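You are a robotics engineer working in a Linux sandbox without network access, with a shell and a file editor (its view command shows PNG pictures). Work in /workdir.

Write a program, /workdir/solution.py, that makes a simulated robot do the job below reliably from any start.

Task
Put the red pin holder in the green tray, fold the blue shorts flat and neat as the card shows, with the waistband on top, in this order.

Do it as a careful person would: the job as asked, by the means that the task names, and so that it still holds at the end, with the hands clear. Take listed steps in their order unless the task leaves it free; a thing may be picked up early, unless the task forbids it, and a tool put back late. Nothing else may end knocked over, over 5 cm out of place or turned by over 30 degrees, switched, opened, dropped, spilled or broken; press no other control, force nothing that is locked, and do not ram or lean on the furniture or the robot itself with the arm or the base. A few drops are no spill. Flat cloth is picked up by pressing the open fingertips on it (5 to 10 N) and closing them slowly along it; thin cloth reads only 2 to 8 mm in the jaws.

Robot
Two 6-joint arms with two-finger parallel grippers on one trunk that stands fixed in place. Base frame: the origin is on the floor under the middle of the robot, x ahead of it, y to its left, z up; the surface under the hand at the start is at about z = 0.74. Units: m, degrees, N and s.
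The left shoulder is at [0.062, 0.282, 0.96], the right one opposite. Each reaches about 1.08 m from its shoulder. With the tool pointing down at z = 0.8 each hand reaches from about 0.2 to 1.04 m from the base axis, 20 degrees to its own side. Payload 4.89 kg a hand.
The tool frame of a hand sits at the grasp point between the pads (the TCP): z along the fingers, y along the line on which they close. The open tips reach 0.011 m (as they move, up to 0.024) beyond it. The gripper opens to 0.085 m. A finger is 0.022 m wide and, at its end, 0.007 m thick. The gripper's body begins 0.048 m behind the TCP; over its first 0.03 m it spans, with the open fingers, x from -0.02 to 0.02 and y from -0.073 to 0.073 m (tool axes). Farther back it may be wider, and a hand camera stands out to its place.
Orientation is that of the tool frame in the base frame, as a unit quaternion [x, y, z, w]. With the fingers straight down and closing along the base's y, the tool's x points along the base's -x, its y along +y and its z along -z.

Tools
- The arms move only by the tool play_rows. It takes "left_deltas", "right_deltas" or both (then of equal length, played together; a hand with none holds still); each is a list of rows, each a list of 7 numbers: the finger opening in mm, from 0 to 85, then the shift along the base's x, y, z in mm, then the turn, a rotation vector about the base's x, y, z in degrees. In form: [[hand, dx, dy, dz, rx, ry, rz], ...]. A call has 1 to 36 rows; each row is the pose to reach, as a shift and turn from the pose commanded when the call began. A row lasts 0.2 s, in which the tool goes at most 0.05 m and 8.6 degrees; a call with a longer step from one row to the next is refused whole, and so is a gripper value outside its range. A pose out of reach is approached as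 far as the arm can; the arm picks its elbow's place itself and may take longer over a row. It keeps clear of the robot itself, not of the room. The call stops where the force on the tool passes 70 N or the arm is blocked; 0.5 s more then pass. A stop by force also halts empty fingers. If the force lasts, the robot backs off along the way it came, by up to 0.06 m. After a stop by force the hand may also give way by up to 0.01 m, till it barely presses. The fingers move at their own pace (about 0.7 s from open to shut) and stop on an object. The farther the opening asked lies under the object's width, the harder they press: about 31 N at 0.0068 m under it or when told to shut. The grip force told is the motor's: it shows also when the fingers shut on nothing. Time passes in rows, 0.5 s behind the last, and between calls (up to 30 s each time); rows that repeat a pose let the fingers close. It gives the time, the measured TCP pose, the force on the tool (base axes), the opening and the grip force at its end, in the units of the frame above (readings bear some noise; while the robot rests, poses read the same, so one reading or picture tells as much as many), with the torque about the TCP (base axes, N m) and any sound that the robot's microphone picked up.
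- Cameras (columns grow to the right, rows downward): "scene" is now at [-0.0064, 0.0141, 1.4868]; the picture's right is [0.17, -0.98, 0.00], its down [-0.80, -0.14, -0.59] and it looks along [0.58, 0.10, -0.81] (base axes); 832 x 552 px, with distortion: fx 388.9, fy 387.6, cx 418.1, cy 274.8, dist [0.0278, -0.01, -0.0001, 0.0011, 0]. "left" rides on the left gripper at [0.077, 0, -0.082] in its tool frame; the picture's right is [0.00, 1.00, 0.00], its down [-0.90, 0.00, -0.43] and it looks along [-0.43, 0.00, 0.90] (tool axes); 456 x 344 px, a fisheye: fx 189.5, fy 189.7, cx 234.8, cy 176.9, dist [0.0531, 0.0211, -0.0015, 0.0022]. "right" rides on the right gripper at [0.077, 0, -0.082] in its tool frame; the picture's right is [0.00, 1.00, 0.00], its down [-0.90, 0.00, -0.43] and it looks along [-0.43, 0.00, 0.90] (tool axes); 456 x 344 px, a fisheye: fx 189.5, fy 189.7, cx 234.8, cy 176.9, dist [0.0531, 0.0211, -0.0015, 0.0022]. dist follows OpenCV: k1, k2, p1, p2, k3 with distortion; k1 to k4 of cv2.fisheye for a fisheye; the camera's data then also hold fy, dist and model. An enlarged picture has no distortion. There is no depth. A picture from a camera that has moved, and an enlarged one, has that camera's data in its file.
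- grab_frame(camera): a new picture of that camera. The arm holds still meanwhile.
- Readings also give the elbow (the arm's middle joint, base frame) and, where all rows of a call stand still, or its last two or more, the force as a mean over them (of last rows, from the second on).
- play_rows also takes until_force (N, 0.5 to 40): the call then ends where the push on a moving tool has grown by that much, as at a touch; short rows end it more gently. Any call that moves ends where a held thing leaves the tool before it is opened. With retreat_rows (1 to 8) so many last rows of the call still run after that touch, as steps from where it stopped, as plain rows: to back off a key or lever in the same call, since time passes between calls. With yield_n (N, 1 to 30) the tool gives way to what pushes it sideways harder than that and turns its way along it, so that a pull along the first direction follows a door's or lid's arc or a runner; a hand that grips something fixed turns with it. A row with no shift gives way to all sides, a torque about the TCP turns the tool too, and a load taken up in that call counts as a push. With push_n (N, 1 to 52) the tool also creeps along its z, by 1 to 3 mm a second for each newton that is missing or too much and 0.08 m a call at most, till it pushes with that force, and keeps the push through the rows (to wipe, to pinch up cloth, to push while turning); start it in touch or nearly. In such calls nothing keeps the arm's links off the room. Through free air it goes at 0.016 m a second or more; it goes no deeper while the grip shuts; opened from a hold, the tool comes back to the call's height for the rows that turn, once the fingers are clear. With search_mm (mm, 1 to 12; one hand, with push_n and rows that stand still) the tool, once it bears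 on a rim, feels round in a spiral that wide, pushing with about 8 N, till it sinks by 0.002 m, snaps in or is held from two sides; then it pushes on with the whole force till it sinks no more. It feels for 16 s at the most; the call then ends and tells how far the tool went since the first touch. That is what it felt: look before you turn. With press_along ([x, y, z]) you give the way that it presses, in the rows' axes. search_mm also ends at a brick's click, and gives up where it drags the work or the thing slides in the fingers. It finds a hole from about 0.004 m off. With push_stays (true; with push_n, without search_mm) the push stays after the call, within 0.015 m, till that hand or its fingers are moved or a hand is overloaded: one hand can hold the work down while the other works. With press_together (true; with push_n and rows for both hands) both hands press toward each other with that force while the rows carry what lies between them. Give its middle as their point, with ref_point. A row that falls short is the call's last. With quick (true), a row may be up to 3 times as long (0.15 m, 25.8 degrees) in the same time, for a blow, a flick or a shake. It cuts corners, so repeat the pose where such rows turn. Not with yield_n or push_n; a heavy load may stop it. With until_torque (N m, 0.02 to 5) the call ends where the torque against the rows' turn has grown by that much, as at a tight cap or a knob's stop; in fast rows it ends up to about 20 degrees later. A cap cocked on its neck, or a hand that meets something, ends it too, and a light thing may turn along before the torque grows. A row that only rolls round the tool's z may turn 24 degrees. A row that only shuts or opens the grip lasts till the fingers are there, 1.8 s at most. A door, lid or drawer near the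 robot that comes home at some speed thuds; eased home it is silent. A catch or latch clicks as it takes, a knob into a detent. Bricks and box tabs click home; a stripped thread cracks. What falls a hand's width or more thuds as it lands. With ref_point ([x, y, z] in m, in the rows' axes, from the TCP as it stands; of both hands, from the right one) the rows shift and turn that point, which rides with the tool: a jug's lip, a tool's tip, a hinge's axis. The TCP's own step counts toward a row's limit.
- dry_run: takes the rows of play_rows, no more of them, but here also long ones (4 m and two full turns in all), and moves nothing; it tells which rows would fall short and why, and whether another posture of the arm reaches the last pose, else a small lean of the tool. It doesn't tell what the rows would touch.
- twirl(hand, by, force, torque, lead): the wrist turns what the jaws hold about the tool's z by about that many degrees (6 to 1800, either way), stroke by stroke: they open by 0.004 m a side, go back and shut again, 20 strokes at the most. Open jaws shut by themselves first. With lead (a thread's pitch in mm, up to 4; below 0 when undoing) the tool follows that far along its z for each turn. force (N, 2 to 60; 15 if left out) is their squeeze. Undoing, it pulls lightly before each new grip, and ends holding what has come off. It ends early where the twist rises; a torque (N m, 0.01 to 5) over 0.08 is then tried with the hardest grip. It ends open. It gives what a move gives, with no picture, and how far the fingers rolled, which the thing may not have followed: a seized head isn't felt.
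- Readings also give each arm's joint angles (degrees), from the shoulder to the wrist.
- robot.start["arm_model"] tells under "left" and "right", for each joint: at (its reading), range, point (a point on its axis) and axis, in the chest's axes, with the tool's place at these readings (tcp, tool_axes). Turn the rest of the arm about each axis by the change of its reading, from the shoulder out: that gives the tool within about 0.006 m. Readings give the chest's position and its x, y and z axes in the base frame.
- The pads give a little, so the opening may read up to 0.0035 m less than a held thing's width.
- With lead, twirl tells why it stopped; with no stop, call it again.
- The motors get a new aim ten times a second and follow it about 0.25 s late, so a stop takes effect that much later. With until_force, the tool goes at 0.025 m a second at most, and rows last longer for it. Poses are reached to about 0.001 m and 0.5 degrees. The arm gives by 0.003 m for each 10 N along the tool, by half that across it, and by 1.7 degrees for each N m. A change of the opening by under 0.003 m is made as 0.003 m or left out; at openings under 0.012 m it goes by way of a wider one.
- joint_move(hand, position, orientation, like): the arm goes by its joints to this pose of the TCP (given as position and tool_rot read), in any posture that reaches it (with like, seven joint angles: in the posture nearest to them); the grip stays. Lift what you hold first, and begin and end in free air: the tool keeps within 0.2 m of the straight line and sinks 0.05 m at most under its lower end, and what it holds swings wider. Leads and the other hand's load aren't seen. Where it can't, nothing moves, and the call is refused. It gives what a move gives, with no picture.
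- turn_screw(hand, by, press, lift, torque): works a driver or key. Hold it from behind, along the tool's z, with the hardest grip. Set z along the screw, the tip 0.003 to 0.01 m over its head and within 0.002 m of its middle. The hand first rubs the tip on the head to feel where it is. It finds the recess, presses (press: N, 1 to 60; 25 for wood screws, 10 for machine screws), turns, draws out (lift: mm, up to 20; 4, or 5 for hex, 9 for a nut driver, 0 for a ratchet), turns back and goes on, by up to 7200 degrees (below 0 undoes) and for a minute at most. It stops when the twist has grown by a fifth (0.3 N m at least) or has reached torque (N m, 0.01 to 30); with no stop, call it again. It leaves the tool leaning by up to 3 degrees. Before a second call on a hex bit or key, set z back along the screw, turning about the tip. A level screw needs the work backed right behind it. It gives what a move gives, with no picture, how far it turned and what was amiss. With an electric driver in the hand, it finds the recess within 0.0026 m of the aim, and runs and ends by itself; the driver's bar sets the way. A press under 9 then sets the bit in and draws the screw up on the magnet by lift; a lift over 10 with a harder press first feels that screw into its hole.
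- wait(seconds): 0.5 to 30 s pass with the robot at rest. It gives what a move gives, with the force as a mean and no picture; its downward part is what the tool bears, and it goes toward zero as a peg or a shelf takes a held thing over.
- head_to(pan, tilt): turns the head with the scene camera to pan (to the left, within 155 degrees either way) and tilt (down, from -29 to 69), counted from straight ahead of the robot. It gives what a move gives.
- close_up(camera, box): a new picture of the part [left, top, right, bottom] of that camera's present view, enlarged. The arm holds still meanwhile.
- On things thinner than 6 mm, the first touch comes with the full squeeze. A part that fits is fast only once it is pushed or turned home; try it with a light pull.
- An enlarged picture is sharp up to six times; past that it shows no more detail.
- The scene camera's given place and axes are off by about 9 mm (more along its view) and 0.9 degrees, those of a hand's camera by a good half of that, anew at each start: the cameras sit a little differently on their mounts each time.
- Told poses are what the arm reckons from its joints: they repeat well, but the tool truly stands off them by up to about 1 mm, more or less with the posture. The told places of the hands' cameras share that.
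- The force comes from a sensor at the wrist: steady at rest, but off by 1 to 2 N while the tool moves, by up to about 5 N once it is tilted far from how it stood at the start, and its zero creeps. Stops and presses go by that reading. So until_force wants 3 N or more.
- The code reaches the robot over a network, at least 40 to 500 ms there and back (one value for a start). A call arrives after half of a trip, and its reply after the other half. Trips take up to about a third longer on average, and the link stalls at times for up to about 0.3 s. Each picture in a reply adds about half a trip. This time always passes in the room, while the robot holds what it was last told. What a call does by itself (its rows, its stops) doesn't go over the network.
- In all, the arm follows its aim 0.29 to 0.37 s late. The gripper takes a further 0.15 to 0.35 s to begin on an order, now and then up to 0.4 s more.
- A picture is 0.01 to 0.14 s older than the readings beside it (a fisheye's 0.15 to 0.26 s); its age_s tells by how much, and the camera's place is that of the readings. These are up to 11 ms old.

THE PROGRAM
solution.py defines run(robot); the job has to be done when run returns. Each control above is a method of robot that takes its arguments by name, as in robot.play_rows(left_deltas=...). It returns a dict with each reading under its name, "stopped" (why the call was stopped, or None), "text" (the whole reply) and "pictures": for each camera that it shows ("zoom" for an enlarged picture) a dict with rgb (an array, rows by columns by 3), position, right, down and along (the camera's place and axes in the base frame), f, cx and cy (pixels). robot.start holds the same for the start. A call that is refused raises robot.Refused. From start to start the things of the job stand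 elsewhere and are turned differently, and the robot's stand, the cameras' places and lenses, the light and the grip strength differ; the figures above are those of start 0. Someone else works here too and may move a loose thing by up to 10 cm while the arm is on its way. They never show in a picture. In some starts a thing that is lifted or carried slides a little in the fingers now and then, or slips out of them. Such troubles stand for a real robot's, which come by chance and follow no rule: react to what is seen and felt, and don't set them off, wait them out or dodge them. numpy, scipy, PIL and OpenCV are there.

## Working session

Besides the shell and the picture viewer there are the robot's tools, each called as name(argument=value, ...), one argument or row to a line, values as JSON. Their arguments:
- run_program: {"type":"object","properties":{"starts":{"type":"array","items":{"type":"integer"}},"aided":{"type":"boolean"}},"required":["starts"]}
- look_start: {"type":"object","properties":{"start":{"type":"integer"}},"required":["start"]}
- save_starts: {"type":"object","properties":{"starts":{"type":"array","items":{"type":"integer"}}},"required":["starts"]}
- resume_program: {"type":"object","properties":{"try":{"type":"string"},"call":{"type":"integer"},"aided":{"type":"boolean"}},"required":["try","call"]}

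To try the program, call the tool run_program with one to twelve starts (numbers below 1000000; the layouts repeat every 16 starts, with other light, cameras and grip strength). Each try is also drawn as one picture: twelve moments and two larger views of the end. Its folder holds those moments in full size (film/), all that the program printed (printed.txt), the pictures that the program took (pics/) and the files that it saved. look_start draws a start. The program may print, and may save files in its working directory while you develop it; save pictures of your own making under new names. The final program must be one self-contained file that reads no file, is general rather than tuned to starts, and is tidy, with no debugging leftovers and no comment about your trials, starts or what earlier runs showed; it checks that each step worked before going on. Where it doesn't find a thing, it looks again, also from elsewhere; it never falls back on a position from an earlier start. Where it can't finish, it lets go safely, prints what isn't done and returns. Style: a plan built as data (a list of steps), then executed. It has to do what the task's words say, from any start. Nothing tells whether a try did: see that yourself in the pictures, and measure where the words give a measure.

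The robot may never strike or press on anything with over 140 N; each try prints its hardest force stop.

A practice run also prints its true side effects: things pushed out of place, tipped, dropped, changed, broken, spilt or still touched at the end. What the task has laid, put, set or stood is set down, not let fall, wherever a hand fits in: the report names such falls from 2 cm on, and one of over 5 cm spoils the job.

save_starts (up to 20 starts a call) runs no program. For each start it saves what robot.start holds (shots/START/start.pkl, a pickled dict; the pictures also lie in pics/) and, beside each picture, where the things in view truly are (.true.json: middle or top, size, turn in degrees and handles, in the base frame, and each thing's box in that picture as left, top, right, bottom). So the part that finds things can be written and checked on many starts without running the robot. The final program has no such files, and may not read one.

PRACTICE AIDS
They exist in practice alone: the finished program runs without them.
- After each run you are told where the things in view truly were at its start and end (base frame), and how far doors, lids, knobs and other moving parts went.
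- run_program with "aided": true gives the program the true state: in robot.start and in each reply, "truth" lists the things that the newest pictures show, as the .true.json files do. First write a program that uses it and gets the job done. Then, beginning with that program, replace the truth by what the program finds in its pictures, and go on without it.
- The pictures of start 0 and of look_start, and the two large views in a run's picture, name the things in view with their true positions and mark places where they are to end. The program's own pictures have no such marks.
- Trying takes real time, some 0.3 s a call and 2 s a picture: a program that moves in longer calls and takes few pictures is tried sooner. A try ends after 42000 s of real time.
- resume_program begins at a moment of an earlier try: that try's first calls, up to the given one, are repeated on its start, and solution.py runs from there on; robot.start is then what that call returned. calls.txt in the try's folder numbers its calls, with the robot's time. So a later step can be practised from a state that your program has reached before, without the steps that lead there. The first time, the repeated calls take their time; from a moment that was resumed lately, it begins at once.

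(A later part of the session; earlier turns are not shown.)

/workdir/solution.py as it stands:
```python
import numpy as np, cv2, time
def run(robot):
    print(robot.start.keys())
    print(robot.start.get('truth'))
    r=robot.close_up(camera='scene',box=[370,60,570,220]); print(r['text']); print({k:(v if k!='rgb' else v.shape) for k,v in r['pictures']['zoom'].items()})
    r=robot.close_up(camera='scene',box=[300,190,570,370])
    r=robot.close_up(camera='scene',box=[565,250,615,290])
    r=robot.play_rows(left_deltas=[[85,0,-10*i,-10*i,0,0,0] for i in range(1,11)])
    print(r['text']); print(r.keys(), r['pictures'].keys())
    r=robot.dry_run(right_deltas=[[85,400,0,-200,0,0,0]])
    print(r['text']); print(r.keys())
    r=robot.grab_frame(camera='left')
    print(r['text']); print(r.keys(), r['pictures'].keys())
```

run_program(
  starts=[0],
  aided=true,
)

```text
start 0: the program ran to its end; ended at 4 s after 6 calls; force stops 0; side effects: none; picture: runs/002_start0/film.png
truly, at the start (base frame, m): red pin holder middle [0.605, -0.266, 0.758], turned -45.0 degrees; green tray top [0.486, 0.463, 0.744], turned -79.0 degrees; blue shorts middle [0.547, 0.08, 0.743], its own corners (two of the hem, then the upper outer ends) [[0.366, 0.32, 0.748], [0.365, -0.16, 0.748], [0.729, -0.068, 0.748], [0.729, 0.224, 0.752]], the middle of its top edge [0.73, 0.08, 0.742], 100% lying open; green tray middle [0.486, 0.463, 0.752], turned -79.0 degrees; folding card middle [0.881, 0.085, 0.873], turned -89.0 degrees; paper bag pack middle [0.935, -0.31, 0.755], turned -88.0 degrees
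truly, at the end (base frame, m): red pin holder middle [0.605, -0.266, 0.758], turned -45.0 degrees; green tray top [0.486, 0.463, 0.744], turned -79.0 degrees; blue shorts middle [0.547, 0.08, 0.743], its own corners (two of the hem, then the upper outer ends) [[0.366, 0.32, 0.748], [0.365, -0.16, 0.748], [0.729, -0.068, 0.748], [0.729, 0.224, 0.752]], the middle of its top edge [0.73, 0.08, 0.742], 100% lying open; green tray middle [0.486, 0.463, 0.752], turned -79.0 degrees; folding card middle [0.881, 0.085, 0.873], turned -89.0 degrees; paper bag pack middle [0.935, -0.31, 0.755], turned -88.0 degrees
 'own_corners': [[0.366, 0.32, 0.748], [0.365, -0.16, 0.748], [0.729, -0.068, 0.748], [0.729, 0.224, 0.752]], 'lies_open': 1.0, 'neck': [0.73, 0.08, 0.742]}, {'name': 'green tray', 'centre': [0.486, 0.463, 0.752], 'size': [0.14, 0.2, 0.025], 'yaw': -79.0, 'tilt': 0, 'foot_top_z': [0.74, 0.765]}, {'name': 'folding card', 'centre': [0.881, 0.085, 0.873], 'size': [0.42, 0.193, 0.265], 'yaw': -89.0, 'tilt': 0, 'foot_top_z': [0.74, 1.005]}, {'name': 'paper bag pack', 'centre': [0.935, -0.31, 0.755], 'size': [0.22, 0.24, 0.03], 'yaw': -88.0, 'tilt': 0, 'foot_top_z': [0.74, 0.77]}]
3.46 times; it has an f, cx and cy of its own
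{'position': array([-0.0064,  0.0141,  1.4868]), 'right': array([ 0.1744, -0.9847,  0.    ]), 'down': array([-0.795 , -0.1408, -0.5901]), 'along': array([ 0.581 ,  0.1029, -0.8073]), 'f': 1345.2, 'cx': 237.8, 'cy': 739.6, 'age_s': 0.045, 'rgb': (550, 832, 3)}
time_s: 3.8
left_position: [0.5165, 0.1936, 0.8879]
left_tool_rot: [0.0, 1.0, 0.001, 0.0]
left_ft_force: [-0.3, 0.6, 0.3]
left_ft_torque: [-0.08, -0.04, -0.02]
left_finger_gap: 0.085
left_grip_force: 0.1
left_joint angles: [11.1, 11.7, 0.0, 117.1, 128.9, 90.1, 11.2]
left_elbow: [0.144, 0.396, 1.376]
right_position: [0.6801, -0.1806, 1.0026]
right_tool_rot: [-0.001, 1.0, 0.0, 0.0]
right_ft_force: [-0.1, 0.2, -1.1]
right_ft_torque: [-0.04, -0.02, 0.0]
right_finger_gap: 0.085
right_grip_force: 0.0
right_joint angles: [9.5, 24.0, 0.0, 81.3, 105.3, 90.0, 9.4]
right_elbow: [0.229, -0.385, 1.3479]
left joints allow a turn about the tool's z of: [180.0, -160.0]
chest position: [0.0001, -0.0001, 0.9601]
chest axes: [[1.0, 0.0, -0.0001], [0.0, 1.0, 0.0], [0.0001, 0.0, 1.0]]
head pan, tilt: [10.0, 53.8]
dict_keys(['stopped', 'text', 'time_s', 'left_position', 'left_tool_rot', 'left_ft_force', 'left_ft_torque', 'left_finger_gap', 'left_grip_force', 'left_joint angles', 'left_elbow', 'right_position', 'right_tool_rot', 'right_ft_force', 'right_ft_torque', 'right_finger_gap', 'right_grip_force', 'right_joint angles', 'right_elbow', "left joints allow a turn about the tool's z of", 'chest position', 'chest axes', 'head pan, tilt', 'truth', 'pictures']) dict_keys([])
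right hand would fall short: row 1 (row 1: joint 3 at its end (1 is at the shoulder); short by 0.155 m and 0.0 degrees; no clear posture reaches the last pose from here)
dict_keys(['stopped', 'text', 'right hand would fall short', 'truth', 'pictures'])
taken
dict_keys(['stopped', 'text', 'taken', 'truth', 'pictures']) dict_keys(['left'])
```

```bash
cd /workdir; ls -R runs/002_start0; cat runs/002_start0/calls.txt
```

```text
runs/002_start0:
calls.txt
film
film.png
pics
printed.txt
solution.py

runs/002_start0/film:
00_0s.png
01_0s.png
02_0s.png
03_0s.png
04_0s.png
05_0s.png
06_4s.png
07_4s.png
08_4s.png
09_4s.png
10_4s.png
11_4s.png

runs/002_start0/pics:
000_left.json
000_left.png
000_right.json
000_right.png
000_scene.json
000_scene.png
001_zoom.json
001_zoom.png
002_zoom.json
002_zoom.png
003_zoom.json
003_zoom.png
006_left.json
006_left.png
1 0.2 s close_up
2 0.5 s close_up
3 0.8 s close_up
4 3.8 s play_rows
5 4.0 s dry_run
6 4.2 s grab_frame
```

View /workdir/runs/002_start0/pics/001_zoom.png

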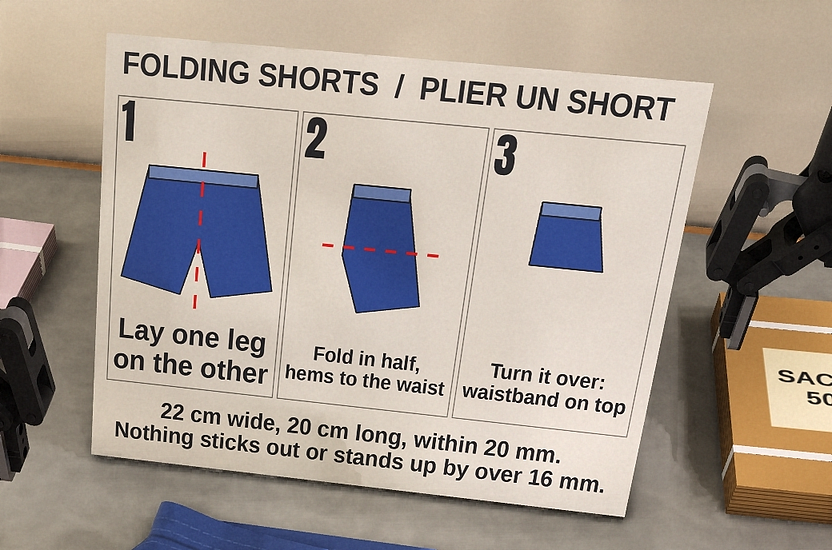

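View /workdir/runs/002_start0/pics/002_zoom.png

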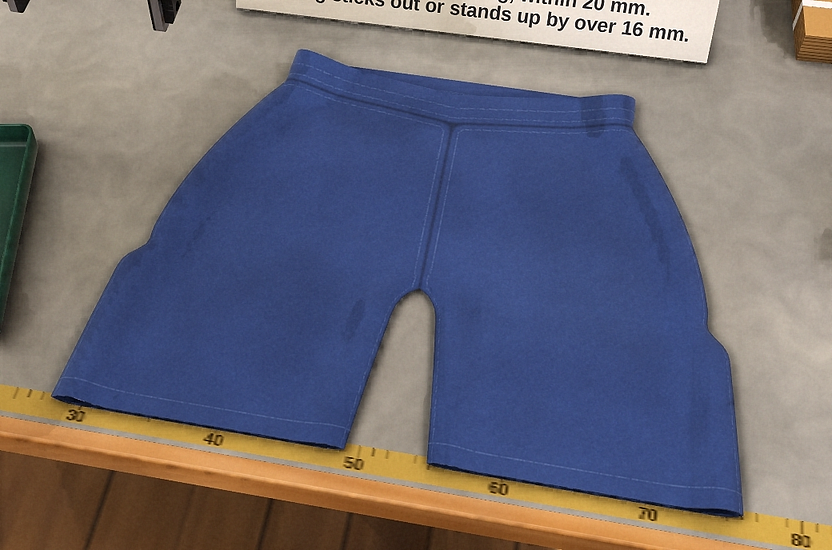

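View /workdir/runs/002_start0/pics/003_zoom.png

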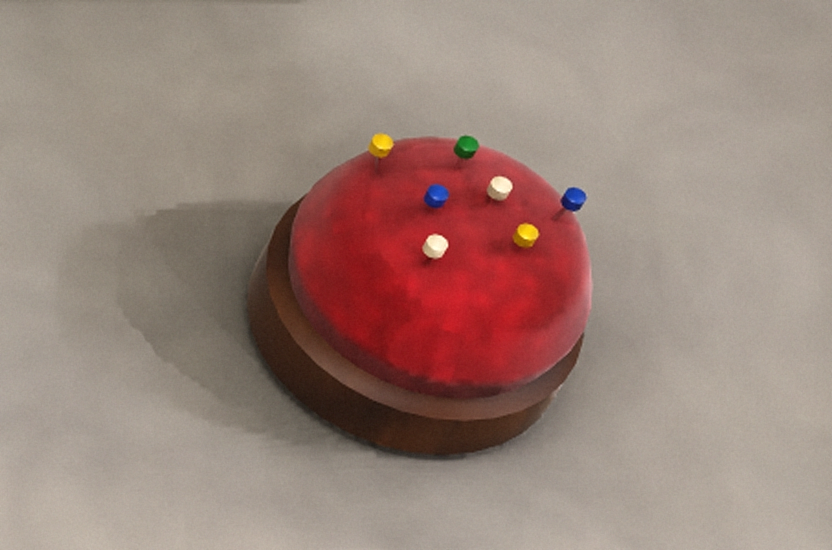

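View /workdir/runs/002_start0/film.png

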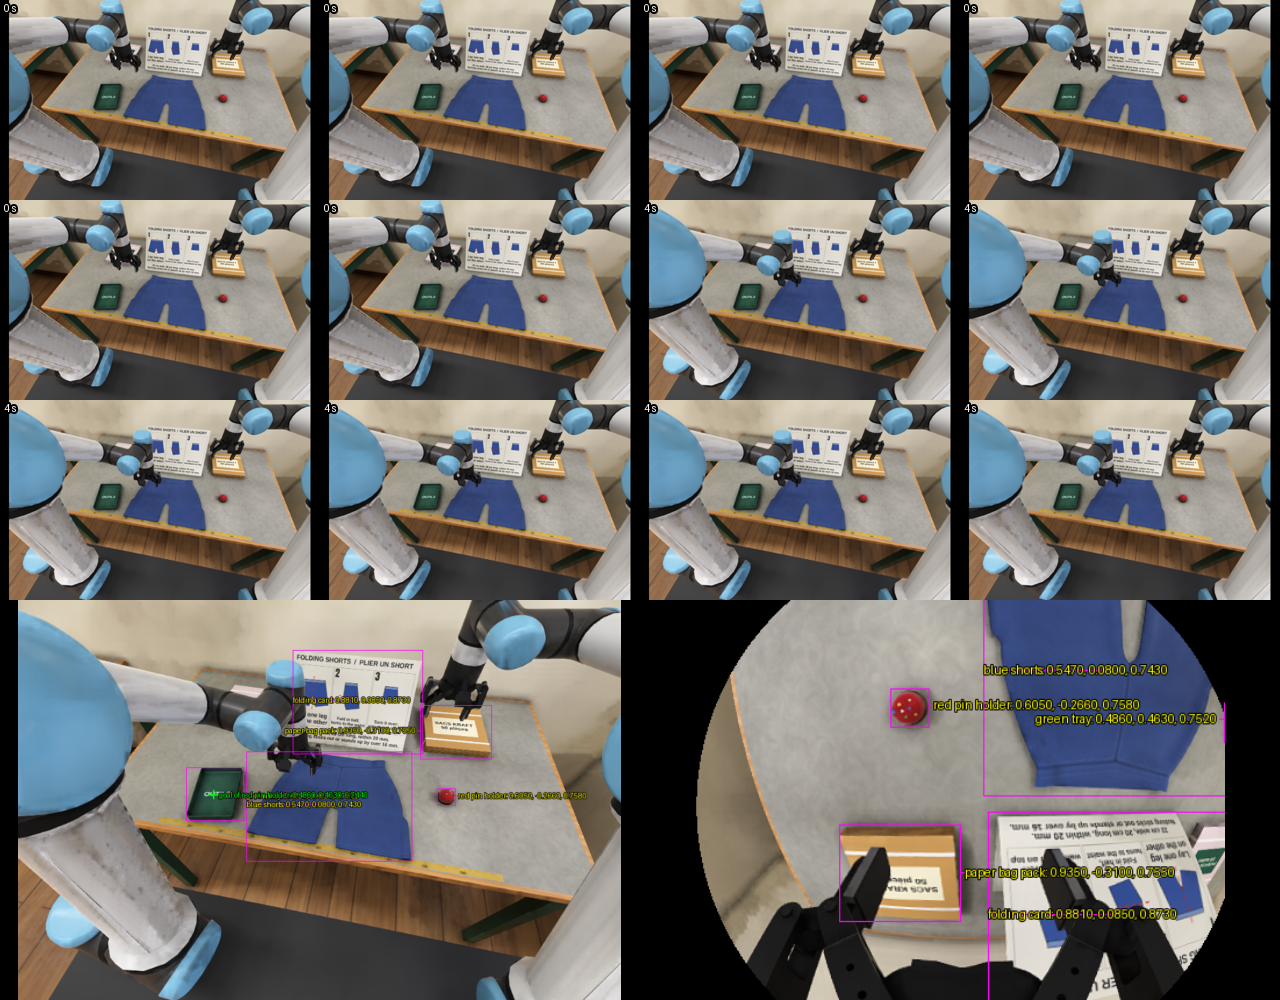

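```bash
cd /workdir; mkdir -p dev; cat > dev/cam.py <<'EOF'
import numpy as np, cv2, json, glob
def load(path):
    path=path.replace('.png','')
    d=json.load(open(path+'.json'))
    for k in ('position','right','down','along','dist'):
        if k in d: d[k]=np.array(d[k],float)
    d['rgb']=cv2.imread(path+'.png')[:,:,::-1].copy()
    return d
def project(pic, pts):
    d=np.asarray(pts,float)-pic['position']
    x,y,z=d@pic['right'],d@pic['down'],d@pic['along']
    k=pic.get('dist')
    if pic.get('model')=='fisheye':
        r=np.hypot(x,y)+1e-12; t=np.arctan2(r,z); t2=t*t
        s=t*(1+t2*(k[0]+t2*(k[1]+t2*(k[2]+t2*k[3]))))/r
        u,v=x*s,y*s
    else:
        z=np.maximum(z,1e-3); u,v=x/z,y/z
        if k is not None:
            r2=np.minimum(u*u+v*v,3); s=1+r2*(k[0]+r2*(k[1]+r2*k[4]))
            u,v=u*s+2*k[2]*u*v+k[3]*(r2+2*u*u), v*s+k[2]*(r2+2*v*v)+2*k[3]*u*v
    return np.stack([pic['f']*u+pic['cx'],pic.get('fy',pic['f'])*v+pic['cy']],-1)
def ortho(pic,c,half=0.35,res=0.001,z=0.745,grid=False):
    n=int(round(2*half/res))
    xs=c[0]+half-(np.arange(n)+.5)*res; ys=c[1]+half-(np.arange(n)+.5)*res
    X,Y=np.meshgrid(xs,ys,indexing='ij')
    uv=project(pic,np.stack([X,Y,np.full_like(X,z)],-1)).astype(np.float32)
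    im=cv2.remap(pic['rgb'],uv[...,0],uv[...,1],cv2.INTER_LINEAR)[:,:,::-1].copy()
    if grid:
        ov=im.copy()
        for k in range(-40,41):
            v=k*0.05
            r=int(round((c[0]+half-v)/res)); q=int(round((c[1]+half-v)/res))
            if 0<=r<n: cv2.line(ov,(0,r),(n,r),(255,255,255),1); cv2.putText(im,'%.2f'%v,(2,r-2),0,.4,(0,255,255),1);cv2.putText(ov,'%.2f'%v,(2,r-2),0,.4,(0,255,255),1)
            if 0<=q<n: cv2.line(ov,(q,0),(q,n),(255,255,255),1); cv2.putText(im,'%.2f'%v,(q+2,12),0,.4,(0,255,255),1);cv2.putText(ov,'%.2f'%v,(q+2,12),0,.4,(0,255,255),1)
        im=cv2.addWeighted(im,.7,ov,.3,0)
    return im
EOF
cd dev; python3 -c "
from cam import *
a=ortho(load('../runs/002_start0/pics/002_zoom'),(0.55,0.08),0.3,0.00075,grid=True)
b=ortho(load('../runs/002_start0/pics/000_left'),(0.55,0.08),0.3,0.00075,grid=True)
cv2.imwrite('../v/a.png',np.hstack([a,b]))
"
```

```text
(no output)
```

View /workdir/v/a.png

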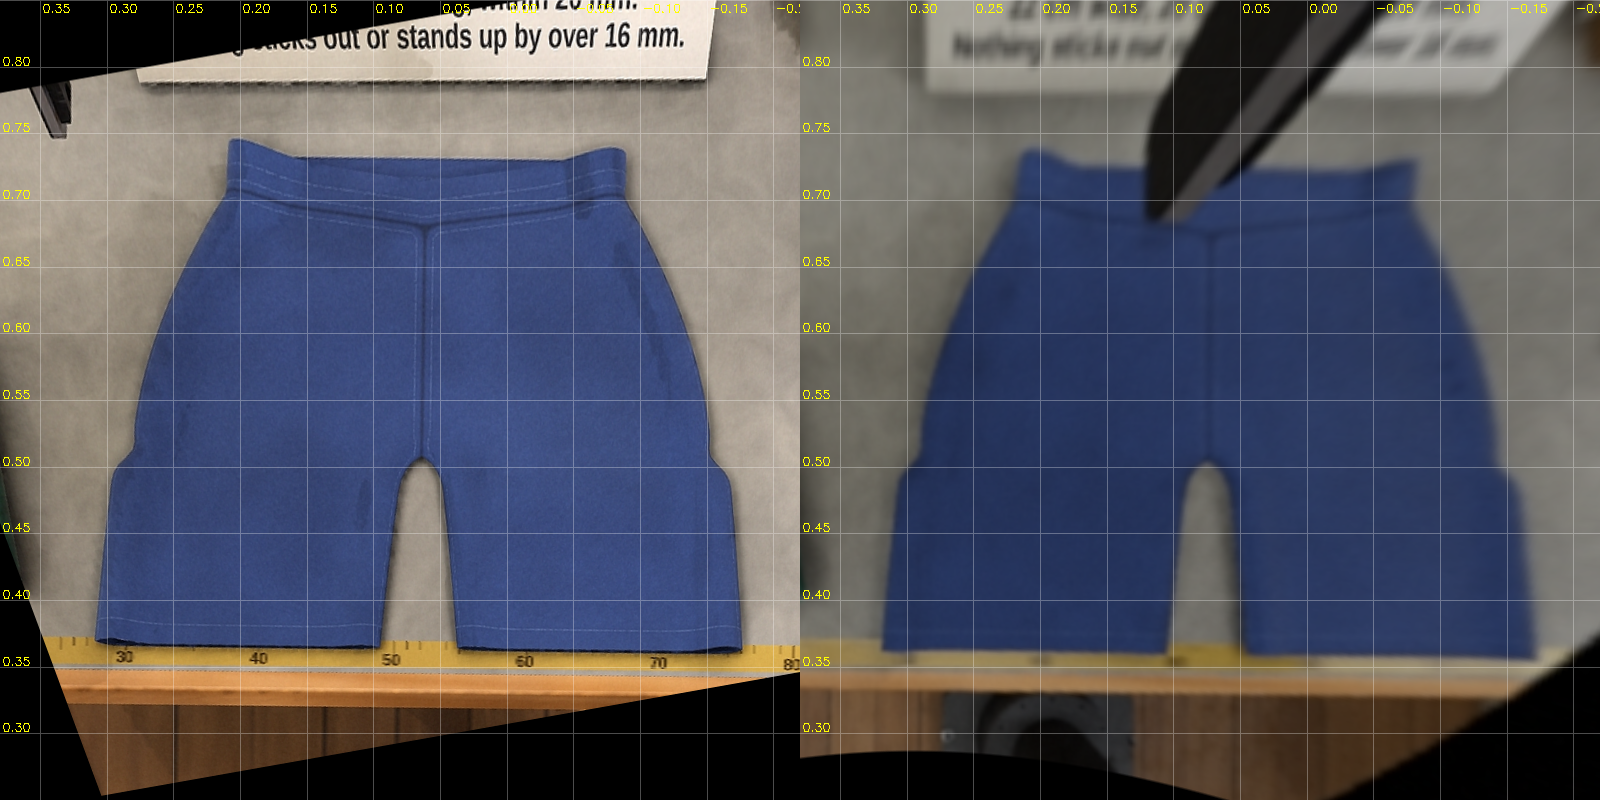

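```bash
cd /workdir; cat > dev/lib.py <<'EOF'
import numpy as np, cv2, time
from scipy.spatial.transform import Rotation as Rot, Slerp
HANDS=('left','right')
DOWN=Rot.from_quat([0,1,0,0])
def rz(a): return Rot.from_euler('z',a,degrees=True)
def rv(axis,a):
    axis=np.array(axis,float); return Rot.from_rotvec(axis/np.linalg.norm(axis)*np.radians(a))
def tip_reach(gap):
    return (np.sqrt(57.2**2-(gap/2-5.3)**2)-32.6)/1000
class Bot:
    def __init__(s,robot):
        s.r=robot; s.last=robot.start
        s.gap={h:min(85.,round(robot.start[h+'_finger_gap']*1000)) for h in HANDS}
        for h in HANDS:
            if robot.start[h+'_grip_force']>10: s.gap[h]=0
    def pos(s,h): return np.array(s.last[h+'_position'])
    def rot(s,h): return Rot.from_quat(s.last[h+'_tool_rot'])
    def force(s,h): return np.array(s.last[h+'_ft_force'])
    def show(s,tag=''):
        r=s.last
        print(tag,'t=%.1f'%r['time_s'],r['stopped'],*['| %s %s F%s gap %.1f gf %.0f'%(h[0],r[h+'_position'],r[h+'_ft_force'],r[h+'_finger_gap']*1000,r[h+'_grip_force']) for h in HANDS])
    def truth(s):
        for t in s.last.get('truth',[]):
            if t['name']=='blue shorts': print('   T',{k:v for k,v in t.items() if k not in('name','box')})
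    def play(s,paths,**kw):
        n=max(len(p) for p in paths.values())
        paths={h:list(p)+[p[-1]]*(n-len(p)) for h,p in paths.items()}
        k=int(np.ceil(n/36)); size=int(np.ceil(n/k))
        base={h:(s.pos(h),s.rot(h)) for h in paths}
        for a in range(0,n,size):
            args={}
            for h,p in paths.items():
                p0,r0=base[h]
                args[h+'_deltas']=[[float(g),*map(float,(np.asarray(q)-p0)*1000),*map(float,(r*r0.inv()).as_rotvec(degrees=True))] for q,r,g in p[a:a+size]]
                base[h]=(np.asarray(p[a:a+size][-1][0]),p[a:a+size][-1][1])
                s.gap[h]=p[a:a+size][-1][2]
            s.last=s.r.play_rows(**args,**kw)
            if s.last['stopped']: break
        extra=[l for l in s.last['text'].split('\n') if not any(l.startswith(w) for w in ('time_s','left_','right_','chest','head pan','left joints','right joints'))]
        if extra: print('   >>',extra)
        return s.last
    def go(s,goals,step=0.04,turn=7.,**kw):
        """goals: hand -> list of (pos, rot, gap); same count for both hands."""
        cur={h:(s.pos(h),s.rot(h),s.gap[h]) for h in goals}
        paths={h:[] for h in goals}
        for i in range(len(next(iter(goals.values())))):
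            nxt={h:tuple(c if v is None else v for v,c in zip(goals[h][i],cur[h])) for h in goals}
            n=int(max(1,*[np.ceil(max(np.linalg.norm(np.array(nxt[h][0])-cur[h][0])/step,np.degrees((nxt[h][1]*cur[h][1].inv()).magnitude())/turn)) for h in goals]))
            for h in goals:
                (p0,r0,g0),(p1,r1,g1)=cur[h],nxt[h]; p0=np.array(p0);p1=np.array(p1)
                w=(r1*r0.inv()).as_rotvec()
                paths[h]+=[(p0+(p1-p0)*j/n,Rot.from_rotvec(w*j/n)*r0,g1) for j in range(1,n+1)]
            cur=nxt
        return s.play(paths,**kw)
    def zoom(s,c,half=0.2):
        pic=s.scene
        pts=np.array([[c[0]+a*half,c[1]+b*half,z] for a in(-1,1) for b in(-1,1) for z in (0.74,0.8)])
        d=pts-pic['position']; uv=np.stack([d@pic['right'],d@pic['down']],1)/(d@pic['along'])[:,None]*pic['f']+[pic['cx'],pic['cy']]
        lo=np.maximum(uv.min(0),0); hi=np.minimum(uv.max(0),[831,551])
        return s.r.close_up(camera='scene',box=[int(lo[0]),int(lo[1]),int(hi[0]),int(hi[1])])['pictures']['zoom']
    def pinch(s,hands,force=7,n=10):
        s.play({h:[(s.pos(h),s.rot(h),s.gap[h])]*8 for h in hands},push_n=force); s.show('pressed')
        s.play({h:[(s.pos(h),s.rot(h),s.gap[h]*max(0,1-(j+1)/n)) for j in range(n+3)] for h in hands},push_n=force); s.show('shut')
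EOF
cat > dev/mk.sh <<'EOF'
#!/bin/bash
cat /workdir/dev/lib.py $1 > /workdir/solution.py
EOF
chmod +x dev/mk.sh
cat > dev/e1.py <<'EOF'
def run(robot):
    b=Bot(robot); b.scene=robot.start['pictures']['scene']
    # one hand at the middle of the right side; fingers close along x
    g=np.array([0.53,-0.115]); R=rz(90)*DOWN
    b.go({'right':[([*g,0.85],R,40),([*g,0.78],R,40)],'left':[([0.5,0.45,1.0],None,None)]*2}); b.show('above')
    b.go({'right':[([*g,0.755],R,40)]},step=0.004,until_force=4); b.show('touch')
    b.pinch(['right']); b.truth()
    b.zoom(g,0.08)
    z0=b.pos('right')[2]
    path=[([g[0],0.08-0.195*np.cos(a),z0+0.005+0.17*np.sin(a)],R,0) for a in np.radians(np.linspace(5,177,36))]
    for k in range(3):
        b.play({'right':path[12*k:12*k+12]}); b.show('arc'); b.truth()
        b.zoom((0.55,0.08),0.25)
    b.go({'right':[(None,None,40)]}); b.go({'right':[(b.pos('right')+[0,0,0.1],None,40),([0.5,-0.3,1.0],None,None)]}); b.show('end'); b.truth()
    b.zoom((0.55,0.12),0.22)
EOF
dev/mk.sh dev/e1.py
```

```text
(no output)
```

run_program(
  starts=[0],
  aided=true,
)

```text
start 0: the program ran to its end; ended at 32 s after 14 calls; force stops 0; side effects: none; picture: runs/003_start0/film.png
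truly, at the start (base frame, m): red pin holder middle [0.605, -0.266, 0.758], turned -45.0 degrees; green tray top [0.486, 0.463, 0.744], turned -79.0 degrees; blue shorts middle [0.547, 0.08, 0.743], its own corners (two of the hem, then the upper outer ends) [[0.366, 0.32, 0.748], [0.365, -0.16, 0.748], [0.729, -0.068, 0.748], [0.729, 0.224, 0.752]], the middle of its top edge [0.73, 0.08, 0.742], 100% lying open; green tray middle [0.486, 0.463, 0.752], turned -79.0 degrees; folding card middle [0.881, 0.085, 0.873], turned -89.0 degrees; paper bag pack middle [0.935, -0.31, 0.755], turned -88.0 degrees
truly, at the end (base frame, m): red pin holder middle [0.605, -0.266, 0.758], turned -45.0 degrees; green tray top [0.486, 0.463, 0.744], turned -79.0 degrees; blue shorts middle [0.552, 0.196, 0.75], its own corners (two of the hem, then the upper outer ends) [[0.371, 0.323, 0.746], [0.496, 0.153, 0.759], [0.579, 0.13, 0.763], [0.727, 0.204, 0.751]], the middle of its top edge [0.71, 0.135, 0.775], 44% lying open; green tray middle [0.486, 0.463, 0.752], turned -79.0 degrees
4, 0.3, -0.1] gap 85.0 gf 0 | r [0.5302, -0.115, 0.765] F[-0.2, 0.6, 1.4] gap 40.6 gf 1
pressed t=8.3 None | l [0.5, 0.4497, 1.0] F[-0.3, 0.2, -0.1] gap 85.0 gf 0 | r [0.5303, -0.1147, 0.7644] F[-1.5, 0.2, 7.3] gap 41.0 gf 0
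shut t=13.8 None | l [0.5, 0.4497, 1.0] F[-0.2, 0.0, 0.0] gap 85.0 gf 0 | r [0.5306, -0.1147, 0.7665] F[0.8, 2.1, 6.9] gap 8.2 gf 24
   T {'centre': [0.547, 0.077, 0.743], 'corners': [[0.729, 0.217, 0.751], [0.368, 0.322, 0.746], [0.388, -0.17, 0.751], [0.717, -0.077, 0.747]], 'top_z': 0.758, 'own_corners': [[0.368, 0.322, 0.746], [0.388, -0.17, 0.751], [0.717, -0.077, 0.747], [0.729, 0.217, 0.751]], 'lies_open': 1.0, 'neck': [0.724, 0.072, 0.742]}
arc t=17.4 None | l [0.5001, 0.4497, 0.9999] F[-0.3, 0.4, -0.2] gap 85.0 gf 0 | r [0.5294, -0.0207, 0.9143] F[-0.2, -0.1, -0.9] gap 3.9 gf 11
   T {'centre': [0.551, 0.094, 0.768], 'corners': [[0.371, 0.323, 0.745], [0.416, -0.015, 0.75], [0.637, -0.061, 0.749], [0.727, 0.203, 0.752]], 'top_z': 0.903, 'own_corners': [[0.371, 0.323, 0.745], [0.505, -0.066, 0.748], [0.63, -0.066, 0.745], [0.727, 0.203, 0.752]], 'lies_open': 0.73, 'neck': [0.71, 0.059, 0.742]}
arc t=20.9 None | l [0.5001, 0.4497, 0.9999] F[-0.6, 0.3, 0.2] gap 85.0 gf 0 | r [0.53, 0.1721, 0.9216] F[0.3, -0.5, -0.6] gap 3.9 gf 11
   T {'centre': [0.55, 0.164, 0.774], 'corners': [[0.371, 0.323, 0.745], [0.363, 0.111, 0.746], [0.704, 0.079, 0.764], [0.727, 0.204, 0.751]], 'top_z': 0.91, 'own_corners': [[0.371, 0.323, 0.745], [0.485, 0.12, 0.766], [0.556, 0.084, 0.746], [0.727, 0.204, 0.751]], 'lies_open': 0.49, 'neck': [0.697, 0.074, 0.768]}
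arc t=24.6 None | l [0.5001, 0.4497, 1.0] F[-0.4, 0.4, 0.2] gap 85.0 gf 0 | r [0.5297, 0.2744, 0.7816] F[0.3, 0.7, 4.0] gap 3.9 gf 12
   T {'centre': [0.552, 0.195, 0.75], 'corners': [[0.371, 0.323, 0.746], [0.365, 0.119, 0.762], [0.716, 0.105, 0.756], [0.727, 0.205, 0.751]], 'top_z': 0.785, 'own_corners': [[0.371, 0.323, 0.746], [0.496, 0.154, 0.762], [0.578, 0.125, 0.765], [0.727, 0.205, 0.751]], 'lies_open': 0.44, 'neck': [0.709, 0.135, 0.776]}
end t=31.3 None | l [0.5002, 0.4496, 0.9999] F[-0.5, 0.2, 0.3] gap 85.0 gf 0 | r [0.4998, -0.3002, 0.9986] F[0.0, 0.7, -0.4] gap 40.2 gf 0
   T {'centre': [0.552, 0.196, 0.75], 'corners': [[0.371, 0.323, 0.746], [0.365, 0.118, 0.761], [0.716, 0.105, 0.756], [0.727, 0.204, 0.751]], 'top_z': 0.792, 'own_corners': [[0.371, 0.323, 0.746], [0.496, 0.153, 0.759], [0.579, 0.13, 0.763], [0.727, 0.204, 0.751]], 'lies_open': 0.44, 'neck': [0.71, 0.135, 0.775]}
```

```bash
cd /workdir; ls -la --time-style=full-iso runs/003_start0 runs/003_start0/pics | grep -v json; head -8 runs/003_start0/printed.txt; cat runs/003_start0/calls.txt
cat > dev/mont.py <<'EOF'
import sys,glob,cv2,numpy as np
def mont(files,out,cols=3,w=520):
    ims=[]
    for f in files:
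        im=cv2.imread(f) if isinstance(f,str) else f
        h=int(w*0.72); s=min(w/im.shape[1],h/im.shape[0])
        im=cv2.resize(im,None,fx=s,fy=s,interpolation=cv2.INTER_AREA)
        c=np.zeros((h,w,3),np.uint8); c[:im.shape[0],:im.shape[1]]=im[:h,:w]
        if isinstance(f,str): cv2.putText(c,f.split('/')[-1][:-4],(4,16),0,.55,(0,255,255),2)
        ims.append(c)
    while len(ims)%cols: ims.append(np.zeros_like(ims[0]))
    cv2.imwrite(out,np.vstack([np.hstack(ims[i:i+cols]) for i in range(0,len(ims),cols)]))
if __name__=='__main__':
    d=sorted(glob.glob('/workdir/runs/%s*'%sys.argv[1]))[-1]
    fs=[f for f in sorted(glob.glob(d+'/pics/*.png')) if not f.split('/')[-1].startswith('000')]
    if len(sys.argv)>2: fs=eval('fs[%s]'%sys.argv[2])
    cols=int(sys.argv[3]) if len(sys.argv)>3 else 3
    print(d,len(fs)); mont(fs,'/workdir/v/a.png',cols,1440//cols)
EOF
python3 dev/mont.py 003
```

```text
runs/003_start0:
total 1104
drwxr-xr-x 4 agent agent    4096 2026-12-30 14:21:18.817829001 +0000 .
drwxr-xr-x 4 agent agent    4096 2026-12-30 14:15:39.389816595 +0000 ..
-rw-r--r-- 1 agent agent     263 1970-01-01 00:00:00.000000000 +0000 calls.txt
drwxr-xr-x 2 agent agent    4096 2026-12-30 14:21:18.793829000 +0000 film
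-rw-r--r-- 1 agent agent 1096613 1970-01-01 00:00:00.000000000 +0000 film.png
drwxr-xr-x 2 agent agent    4096 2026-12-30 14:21:06.572316787 +0000 pics
-rw-r--r-- 1 agent agent    3019 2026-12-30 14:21:04.917148045 +0000 printed.txt
-rw-r--r-- 1 agent agent    4617 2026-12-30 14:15:39.400444428 +0000 solution.py

runs/003_start0/pics:
total 4532
drwxr-xr-x 2 agent agent   4096 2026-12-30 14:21:06.572316787 +0000 .
drwxr-xr-x 4 agent agent   4096 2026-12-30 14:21:18.817829001 +0000 ..
-rw-r--r-- 1 agent agent 178798 1970-01-01 00:00:00.000000000 +0000 000_left.png
-rw-r--r-- 1 agent agent 212073 1970-01-01 00:00:00.000000000 +0000 000_right.png
-rw-r--r-- 1 agent agent 728215 1970-01-01 00:00:00.000000000 +0000 000_scene.png
-rw-r--r-- 1 agent agent 639653 1970-01-01 00:00:00.000000000 +0000 007_zoom.png
-rw-r--r-- 1 agent agent 715007 1970-01-01 00:00:00.000000000 +0000 009_zoom.png
-rw-r--r-- 1 agent agent 708371 1970-01-01 00:00:00.000000000 +0000 012_zoom.png
-rw-r--r-- 1 agent agent 701165 1970-01-01 00:00:00.000000000 +0000 014_zoom.png
-rw-r--r-- 1 agent agent 701472 1970-01-01 00:00:00.000000000 +0000 018_zoom.png
above t=3.8 None | l [0.5001, 0.4497, 1.0] F[-0.2, 0.2, -0.2] gap 85.0 gf 0 | r [0.5301, -0.1149, 0.7804] F[-0.2, 0.3, -0.7] gap 40.6 gf 0
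   >> ["stopped in row 7 (right hand): the force on the tool changed by as much as was asked; the commanded pose now lies on the row's line, as far along as the tool got"]
touch t=5.8 stopped in row 7 (right hand): the force on the tool changed by as much as was asked; the commanded pose now lies on the row's line, as far along as the tool got | l [0.5001, 0.4497, 0.9999] F[-0.4, 0.3, -0.1] gap 85.0 gf 0 | r [0.5302, -0.115, 0.765] F[-0.2, 0.6, 1.4] gap 40.6 gf 1
pressed t=8.3 None | l [0.5, 0.4497, 1.0] F[-0.3, 0.2, -0.1] gap 85.0 gf 0 | r [0.5303, -0.1147, 0.7644] F[-1.5, 0.2, 7.3] gap 41.0 gf 0
shut t=13.8 None | l [0.5, 0.4497, 1.0] F[-0.2, 0.0, 0.0] gap 85.0 gf 0 | r [0.5306, -0.1147, 0.7665] F[0.8, 2.1, 6.9] gap 8.2 gf 24
   T {'centre': [0.547, 0.077, 0.743], 'corners': [[0.729, 0.217, 0.751], [0.368, 0.322, 0.746], [0.388, -0.17, 0.751], [0.717, -0.077, 0.747]], 'top_z': 0.758, 'own_corners': [[0.368, 0.322, 0.746], [0.388, -0.17, 0.751], [0.717, -0.077, 0.747], [0.729, 0.217, 0.751]], 'lies_open': 1.0, 'neck': [0.724, 0.072, 0.742]}
arc t=17.4 None | l [0.5001, 0.4497, 0.9999] F[-0.3, 0.4, -0.2] gap 85.0 gf 0 | r [0.5294, -0.0207, 0.9143] F[-0.2, -0.1, -0.9] gap 3.9 gf 11
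   T {'centre': [0.551, 0.094, 0.768], 'corners': [[0.371, 0.323, 0.745], [0.416, -0.015, 0.75], [0.637, -0.061, 0.749], [0.727, 0.203, 0.752]], 'top_z': 0.903, 'own_corners': [[0.371, 0.323, 0.745], [0.505, -0.066, 0.748], [0.63, -0.066, 0.745], [0.727, 0.203, 0.752]], 'lies_open': 0.73, 'neck': [0.71, 0.059, 0.742]}
1 3.8 s play_rows
2 5.8 s play_rows
3 8.3 s play_rows
4 13.8 s play_rows
5 14.0 s close_up
6 17.4 s play_rows
7 17.6 s close_up
8 20.9 s play_rows
9 21.2 s close_up
10 24.6 s play_rows
11 24.8 s close_up
12 26.8 s play_rows
13 31.3 s play_rows
14 31.5 s close_up
/workdir/runs/003_start0 5
```

View /workdir/v/a.png

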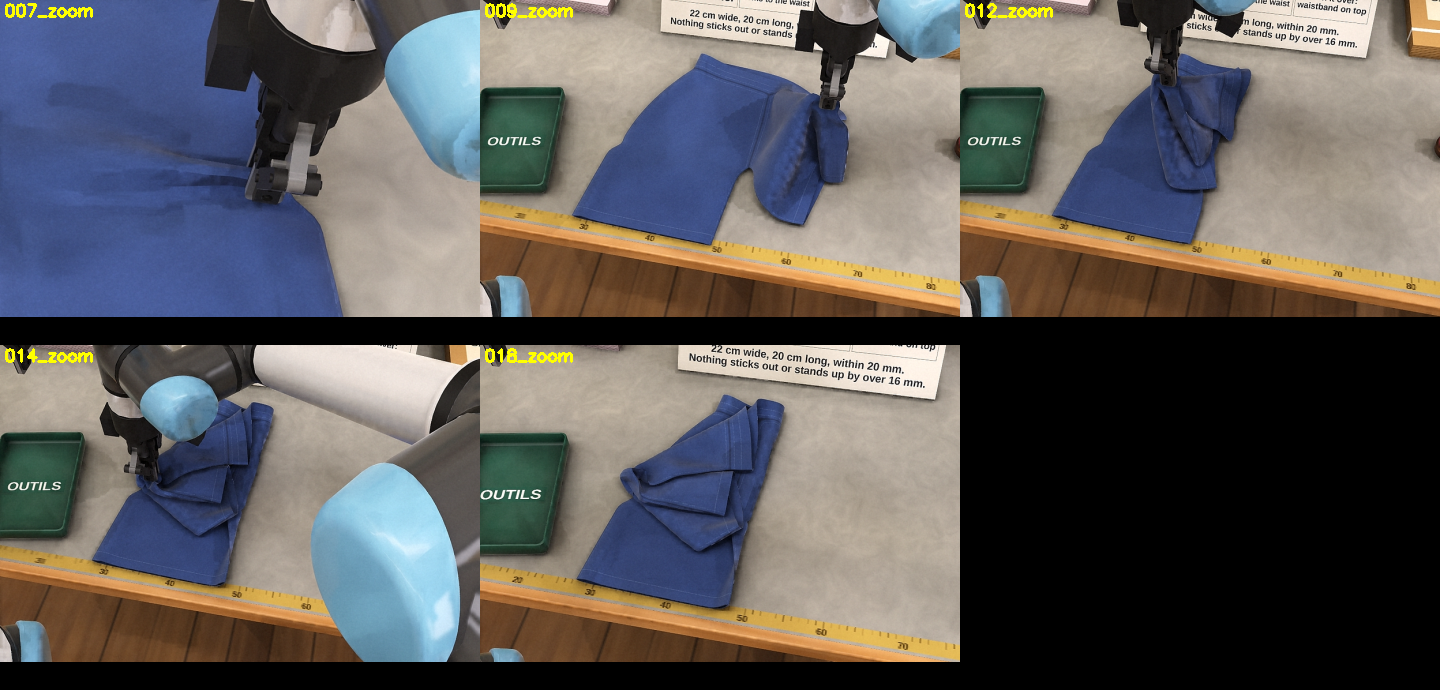

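```bash
cd /workdir; which gcc g++ cc clang tcc; cat > dev/kin.py <<'EOF'
import numpy as np
from scipy.spatial.transform import Rotation as Rot
DOWN=Rot.from_quat([0,1,0,0])
def rz(a): return Rot.from_euler('z',a,degrees=True)
def rv(axis,a):
    axis=np.array(axis,float); return Rot.from_rotvec(axis/np.linalg.norm(axis)*np.radians(a))
Z=np.array([0,0,1.])
def arm(hand,p,R):
    s=1 if hand=='left' else -1
    M=R.as_matrix(); B=np.array([0.06,0.42*s,0.96]); zt=M[:,2]
    W=np.asarray(p)-0.242*zt; d=(W-B)[:2]; r=np.linalg.norm(d)
    a=np.arctan2(d[1],d[0])+s*np.arcsin(0.127/r)
    u=np.array([np.cos(a),np.sin(a),0]); n=-s*np.cross(Z,u)
    a5=s*np.cross(n,zt); a5/=np.linalg.norm(a5)
    P4=W-0.1*a5; P3=P4-0.127*n
    h,v=(P3-B)@u,P3[2]-B[2]; D=np.hypot(h,v)
    c=np.clip((0.425**2+D*D-0.392**2)/(2*0.425*D),-1,1)
    e=np.arctan2(v,h)+np.arccos(c)
    E=B+0.425*(np.cos(e)*u+np.sin(e)*Z)
    roll=np.degrees(np.arctan2(np.cross(a5,-M[:,0])@(-zt),a5@-M[:,0]))
    caps=[(B+0.138*n,E+0.138*n,0.06),(E-0.03*n,E+0.15*n,0.065),(E,P3,0.045),(P3-0.03*n,P4,0.045),(P4-0.04*a5,W,0.045),(W-0.04*zt,W+0.15*zt,0.045),(W+0.16*zt,W+0.16*zt+0.08*M[:,0],0.028),(W+0.19*zt-0.03*M[:,1],W+0.19*zt+0.03*M[:,1],0.025)]
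    return dict(spare=0.817-D,roll=roll,caps=caps,E=E,pan=np.degrees(a))
def segd(a,b,c,d):
    t=np.linspace(0,1,12)[:,None]
    return np.linalg.norm((a+(b-a)*t)[:,None]-(c+(d-c)*t)[None],axis=2).min()
def clear(A,B):
    return min((segd(a,b,c,d)-r-q,i,j) for i,(a,b,r) in enumerate(A['caps']) for j,(c,d,q) in enumerate(B['caps']))
if __name__=='__main__':
    A=arm('left',[0.5166,0.2941,0.9879],DOWN);print(A['E'],A['roll'],A['pan'])
    A=arm('right',[0.68,-0.1806,1.0026],DOWN);print(A['E'],A['roll'],A['pan'])
    for t in (0,20,45):
        for pl,pr,sg in (([0.715,-0.05,0.765],[0.38,-0.145,0.765],0),([0.715,0.08,0.88],[0.38,0.08,0.95],.5),([0.715,0.21,0.775],[0.38,0.305,0.775],1)):
            R=rv([1,0,0],-t*sg)*DOWN
            L,Rr=arm('left',pl,R),arm('right',pr,R); print(t,sg,R.as_matrix()[:,2].round(2),round(L['spare'],3),round(Rr['spare'],3),clear(L,Rr))
        for pr,pl,sg in (([0.715,0.21,0.765],[0.38,0.305,0.765],0),([0.715,-0.05,0.775],[0.38,-0.145,0.775],1)):
            R=rv([1,0,0],t*sg)*DOWN
            L,Rr=arm('left',pl,R),arm('right',pr,R); print('   other',t,sg,R.as_matrix()[:,2].round(2),round(L['spare'],3),round(Rr['spare'],3),clear(L,Rr))
EOF
python3 dev/kin.py
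cd dev; python3 -c "
from cam import *
from mont import mont
ims=[]
for i in range(16):
    im=ortho(load(f'../shots/{i}/pics/000_scene'),(0.75,0.0),0.6,0.003,0.74)
    for v in (0.4,0.6,0.8,1.0): r=int((1.35-v)/0.003); cv2.line(im,(0,r),(400,r),(255,255,255),1)
    cv2.line(im,(200,0),(200,400),(255,255,255),1)
    im=im[50:360]; cv2.putText(im,str(i),(5,25),0,.9,(0,0,255),2); ims.append(im)
cv2.imwrite('../v/a.png',np.vstack([np.hstack(ims[i:i+4]) for i in range(0,16,4)]))
"
```

```text
[0.05627716 0.41999103 1.38498369] -0.13807789193787764 0.13807789193787764
[ 0.23146484 -0.38946758  1.34767587] -10.096723273169665 10.096723273169665
0 0 [ 0.  0. -1.] 0.119 0.511 (np.float64(0.1724619387357848), 4, 4)
0 0.5 [ 0.  0. -1.] 0.169 0.284 (np.float64(0.056189665066485026), 1, 5)
0 1 [ 0.  0. -1.] 0.238 0.132 (np.float64(0.060295609710484005), 4, 3)
   other 0 0 [ 0.  0. -1.] 0.597 0.016 (np.float64(0.1935525060535479), 4, 4)
   other 0 1 [ 0.  0. -1.] 0.277 0.173 (np.float64(0.08295706903398542), 5, 0)
20 0 [ 0.  0. -1.] 0.119 0.511 (np.float64(0.1724619387357848), 4, 4)
20 0.5 [ 0.   -0.17 -0.98] 0.189 0.246 (np.float64(0.03847319389167002), 1, 5)
20 1 [ 0.   -0.34 -0.94] 0.26 0.049 (np.float64(0.030988997845971103), 0, 4)
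   other 20 0 [ 0.  0. -1.] 0.597 0.016 (np.float64(0.1935525060535479), 4, 4)
   other 20 1 [ 0.    0.34 -0.94] 0.198 0.212 (np.float64(0.07276800736222899), 4, 0)
45 0 [ 0.  0. -1.] 0.119 0.511 (np.float64(0.1724619387357848), 4, 4)
45 0.5 [ 0.   -0.38 -0.92] 0.213 0.2 (np.float64(0.027644162791015794), 1, 5)
45 1 [ 0.   -0.71 -0.71] 0.272 -0.053 (np.float64(0.01684108103276992), 4, 3)
   other 45 0 [ 0.  0. -1.] 0.597 0.016 (np.float64(0.1935525060535479), 4, 4)
   other 45 1 [ 0.    0.71 -0.71] 0.099 0.243 (np.float64(0.02352167672850368), 4, 0)which: no gcc in (/usr/local/sbin:/usr/local/bin:/usr/sbin:/usr/bin:/sbin:/bin)
which: no g++ in (/usr/local/sbin:/usr/local/bin:/usr/sbin:/usr/bin:/sbin:/bin)
which: no cc in (/usr/local/sbin:/usr/local/bin:/usr/sbin:/usr/bin:/sbin:/bin)
which: no clang in (/usr/local/sbin:/usr/local/bin:/usr/sbin:/usr/bin:/sbin:/bin)
which: no tcc in (/usr/local/sbin:/usr/local/bin:/usr/sbin:/usr/bin:/sbin:/bin)
```

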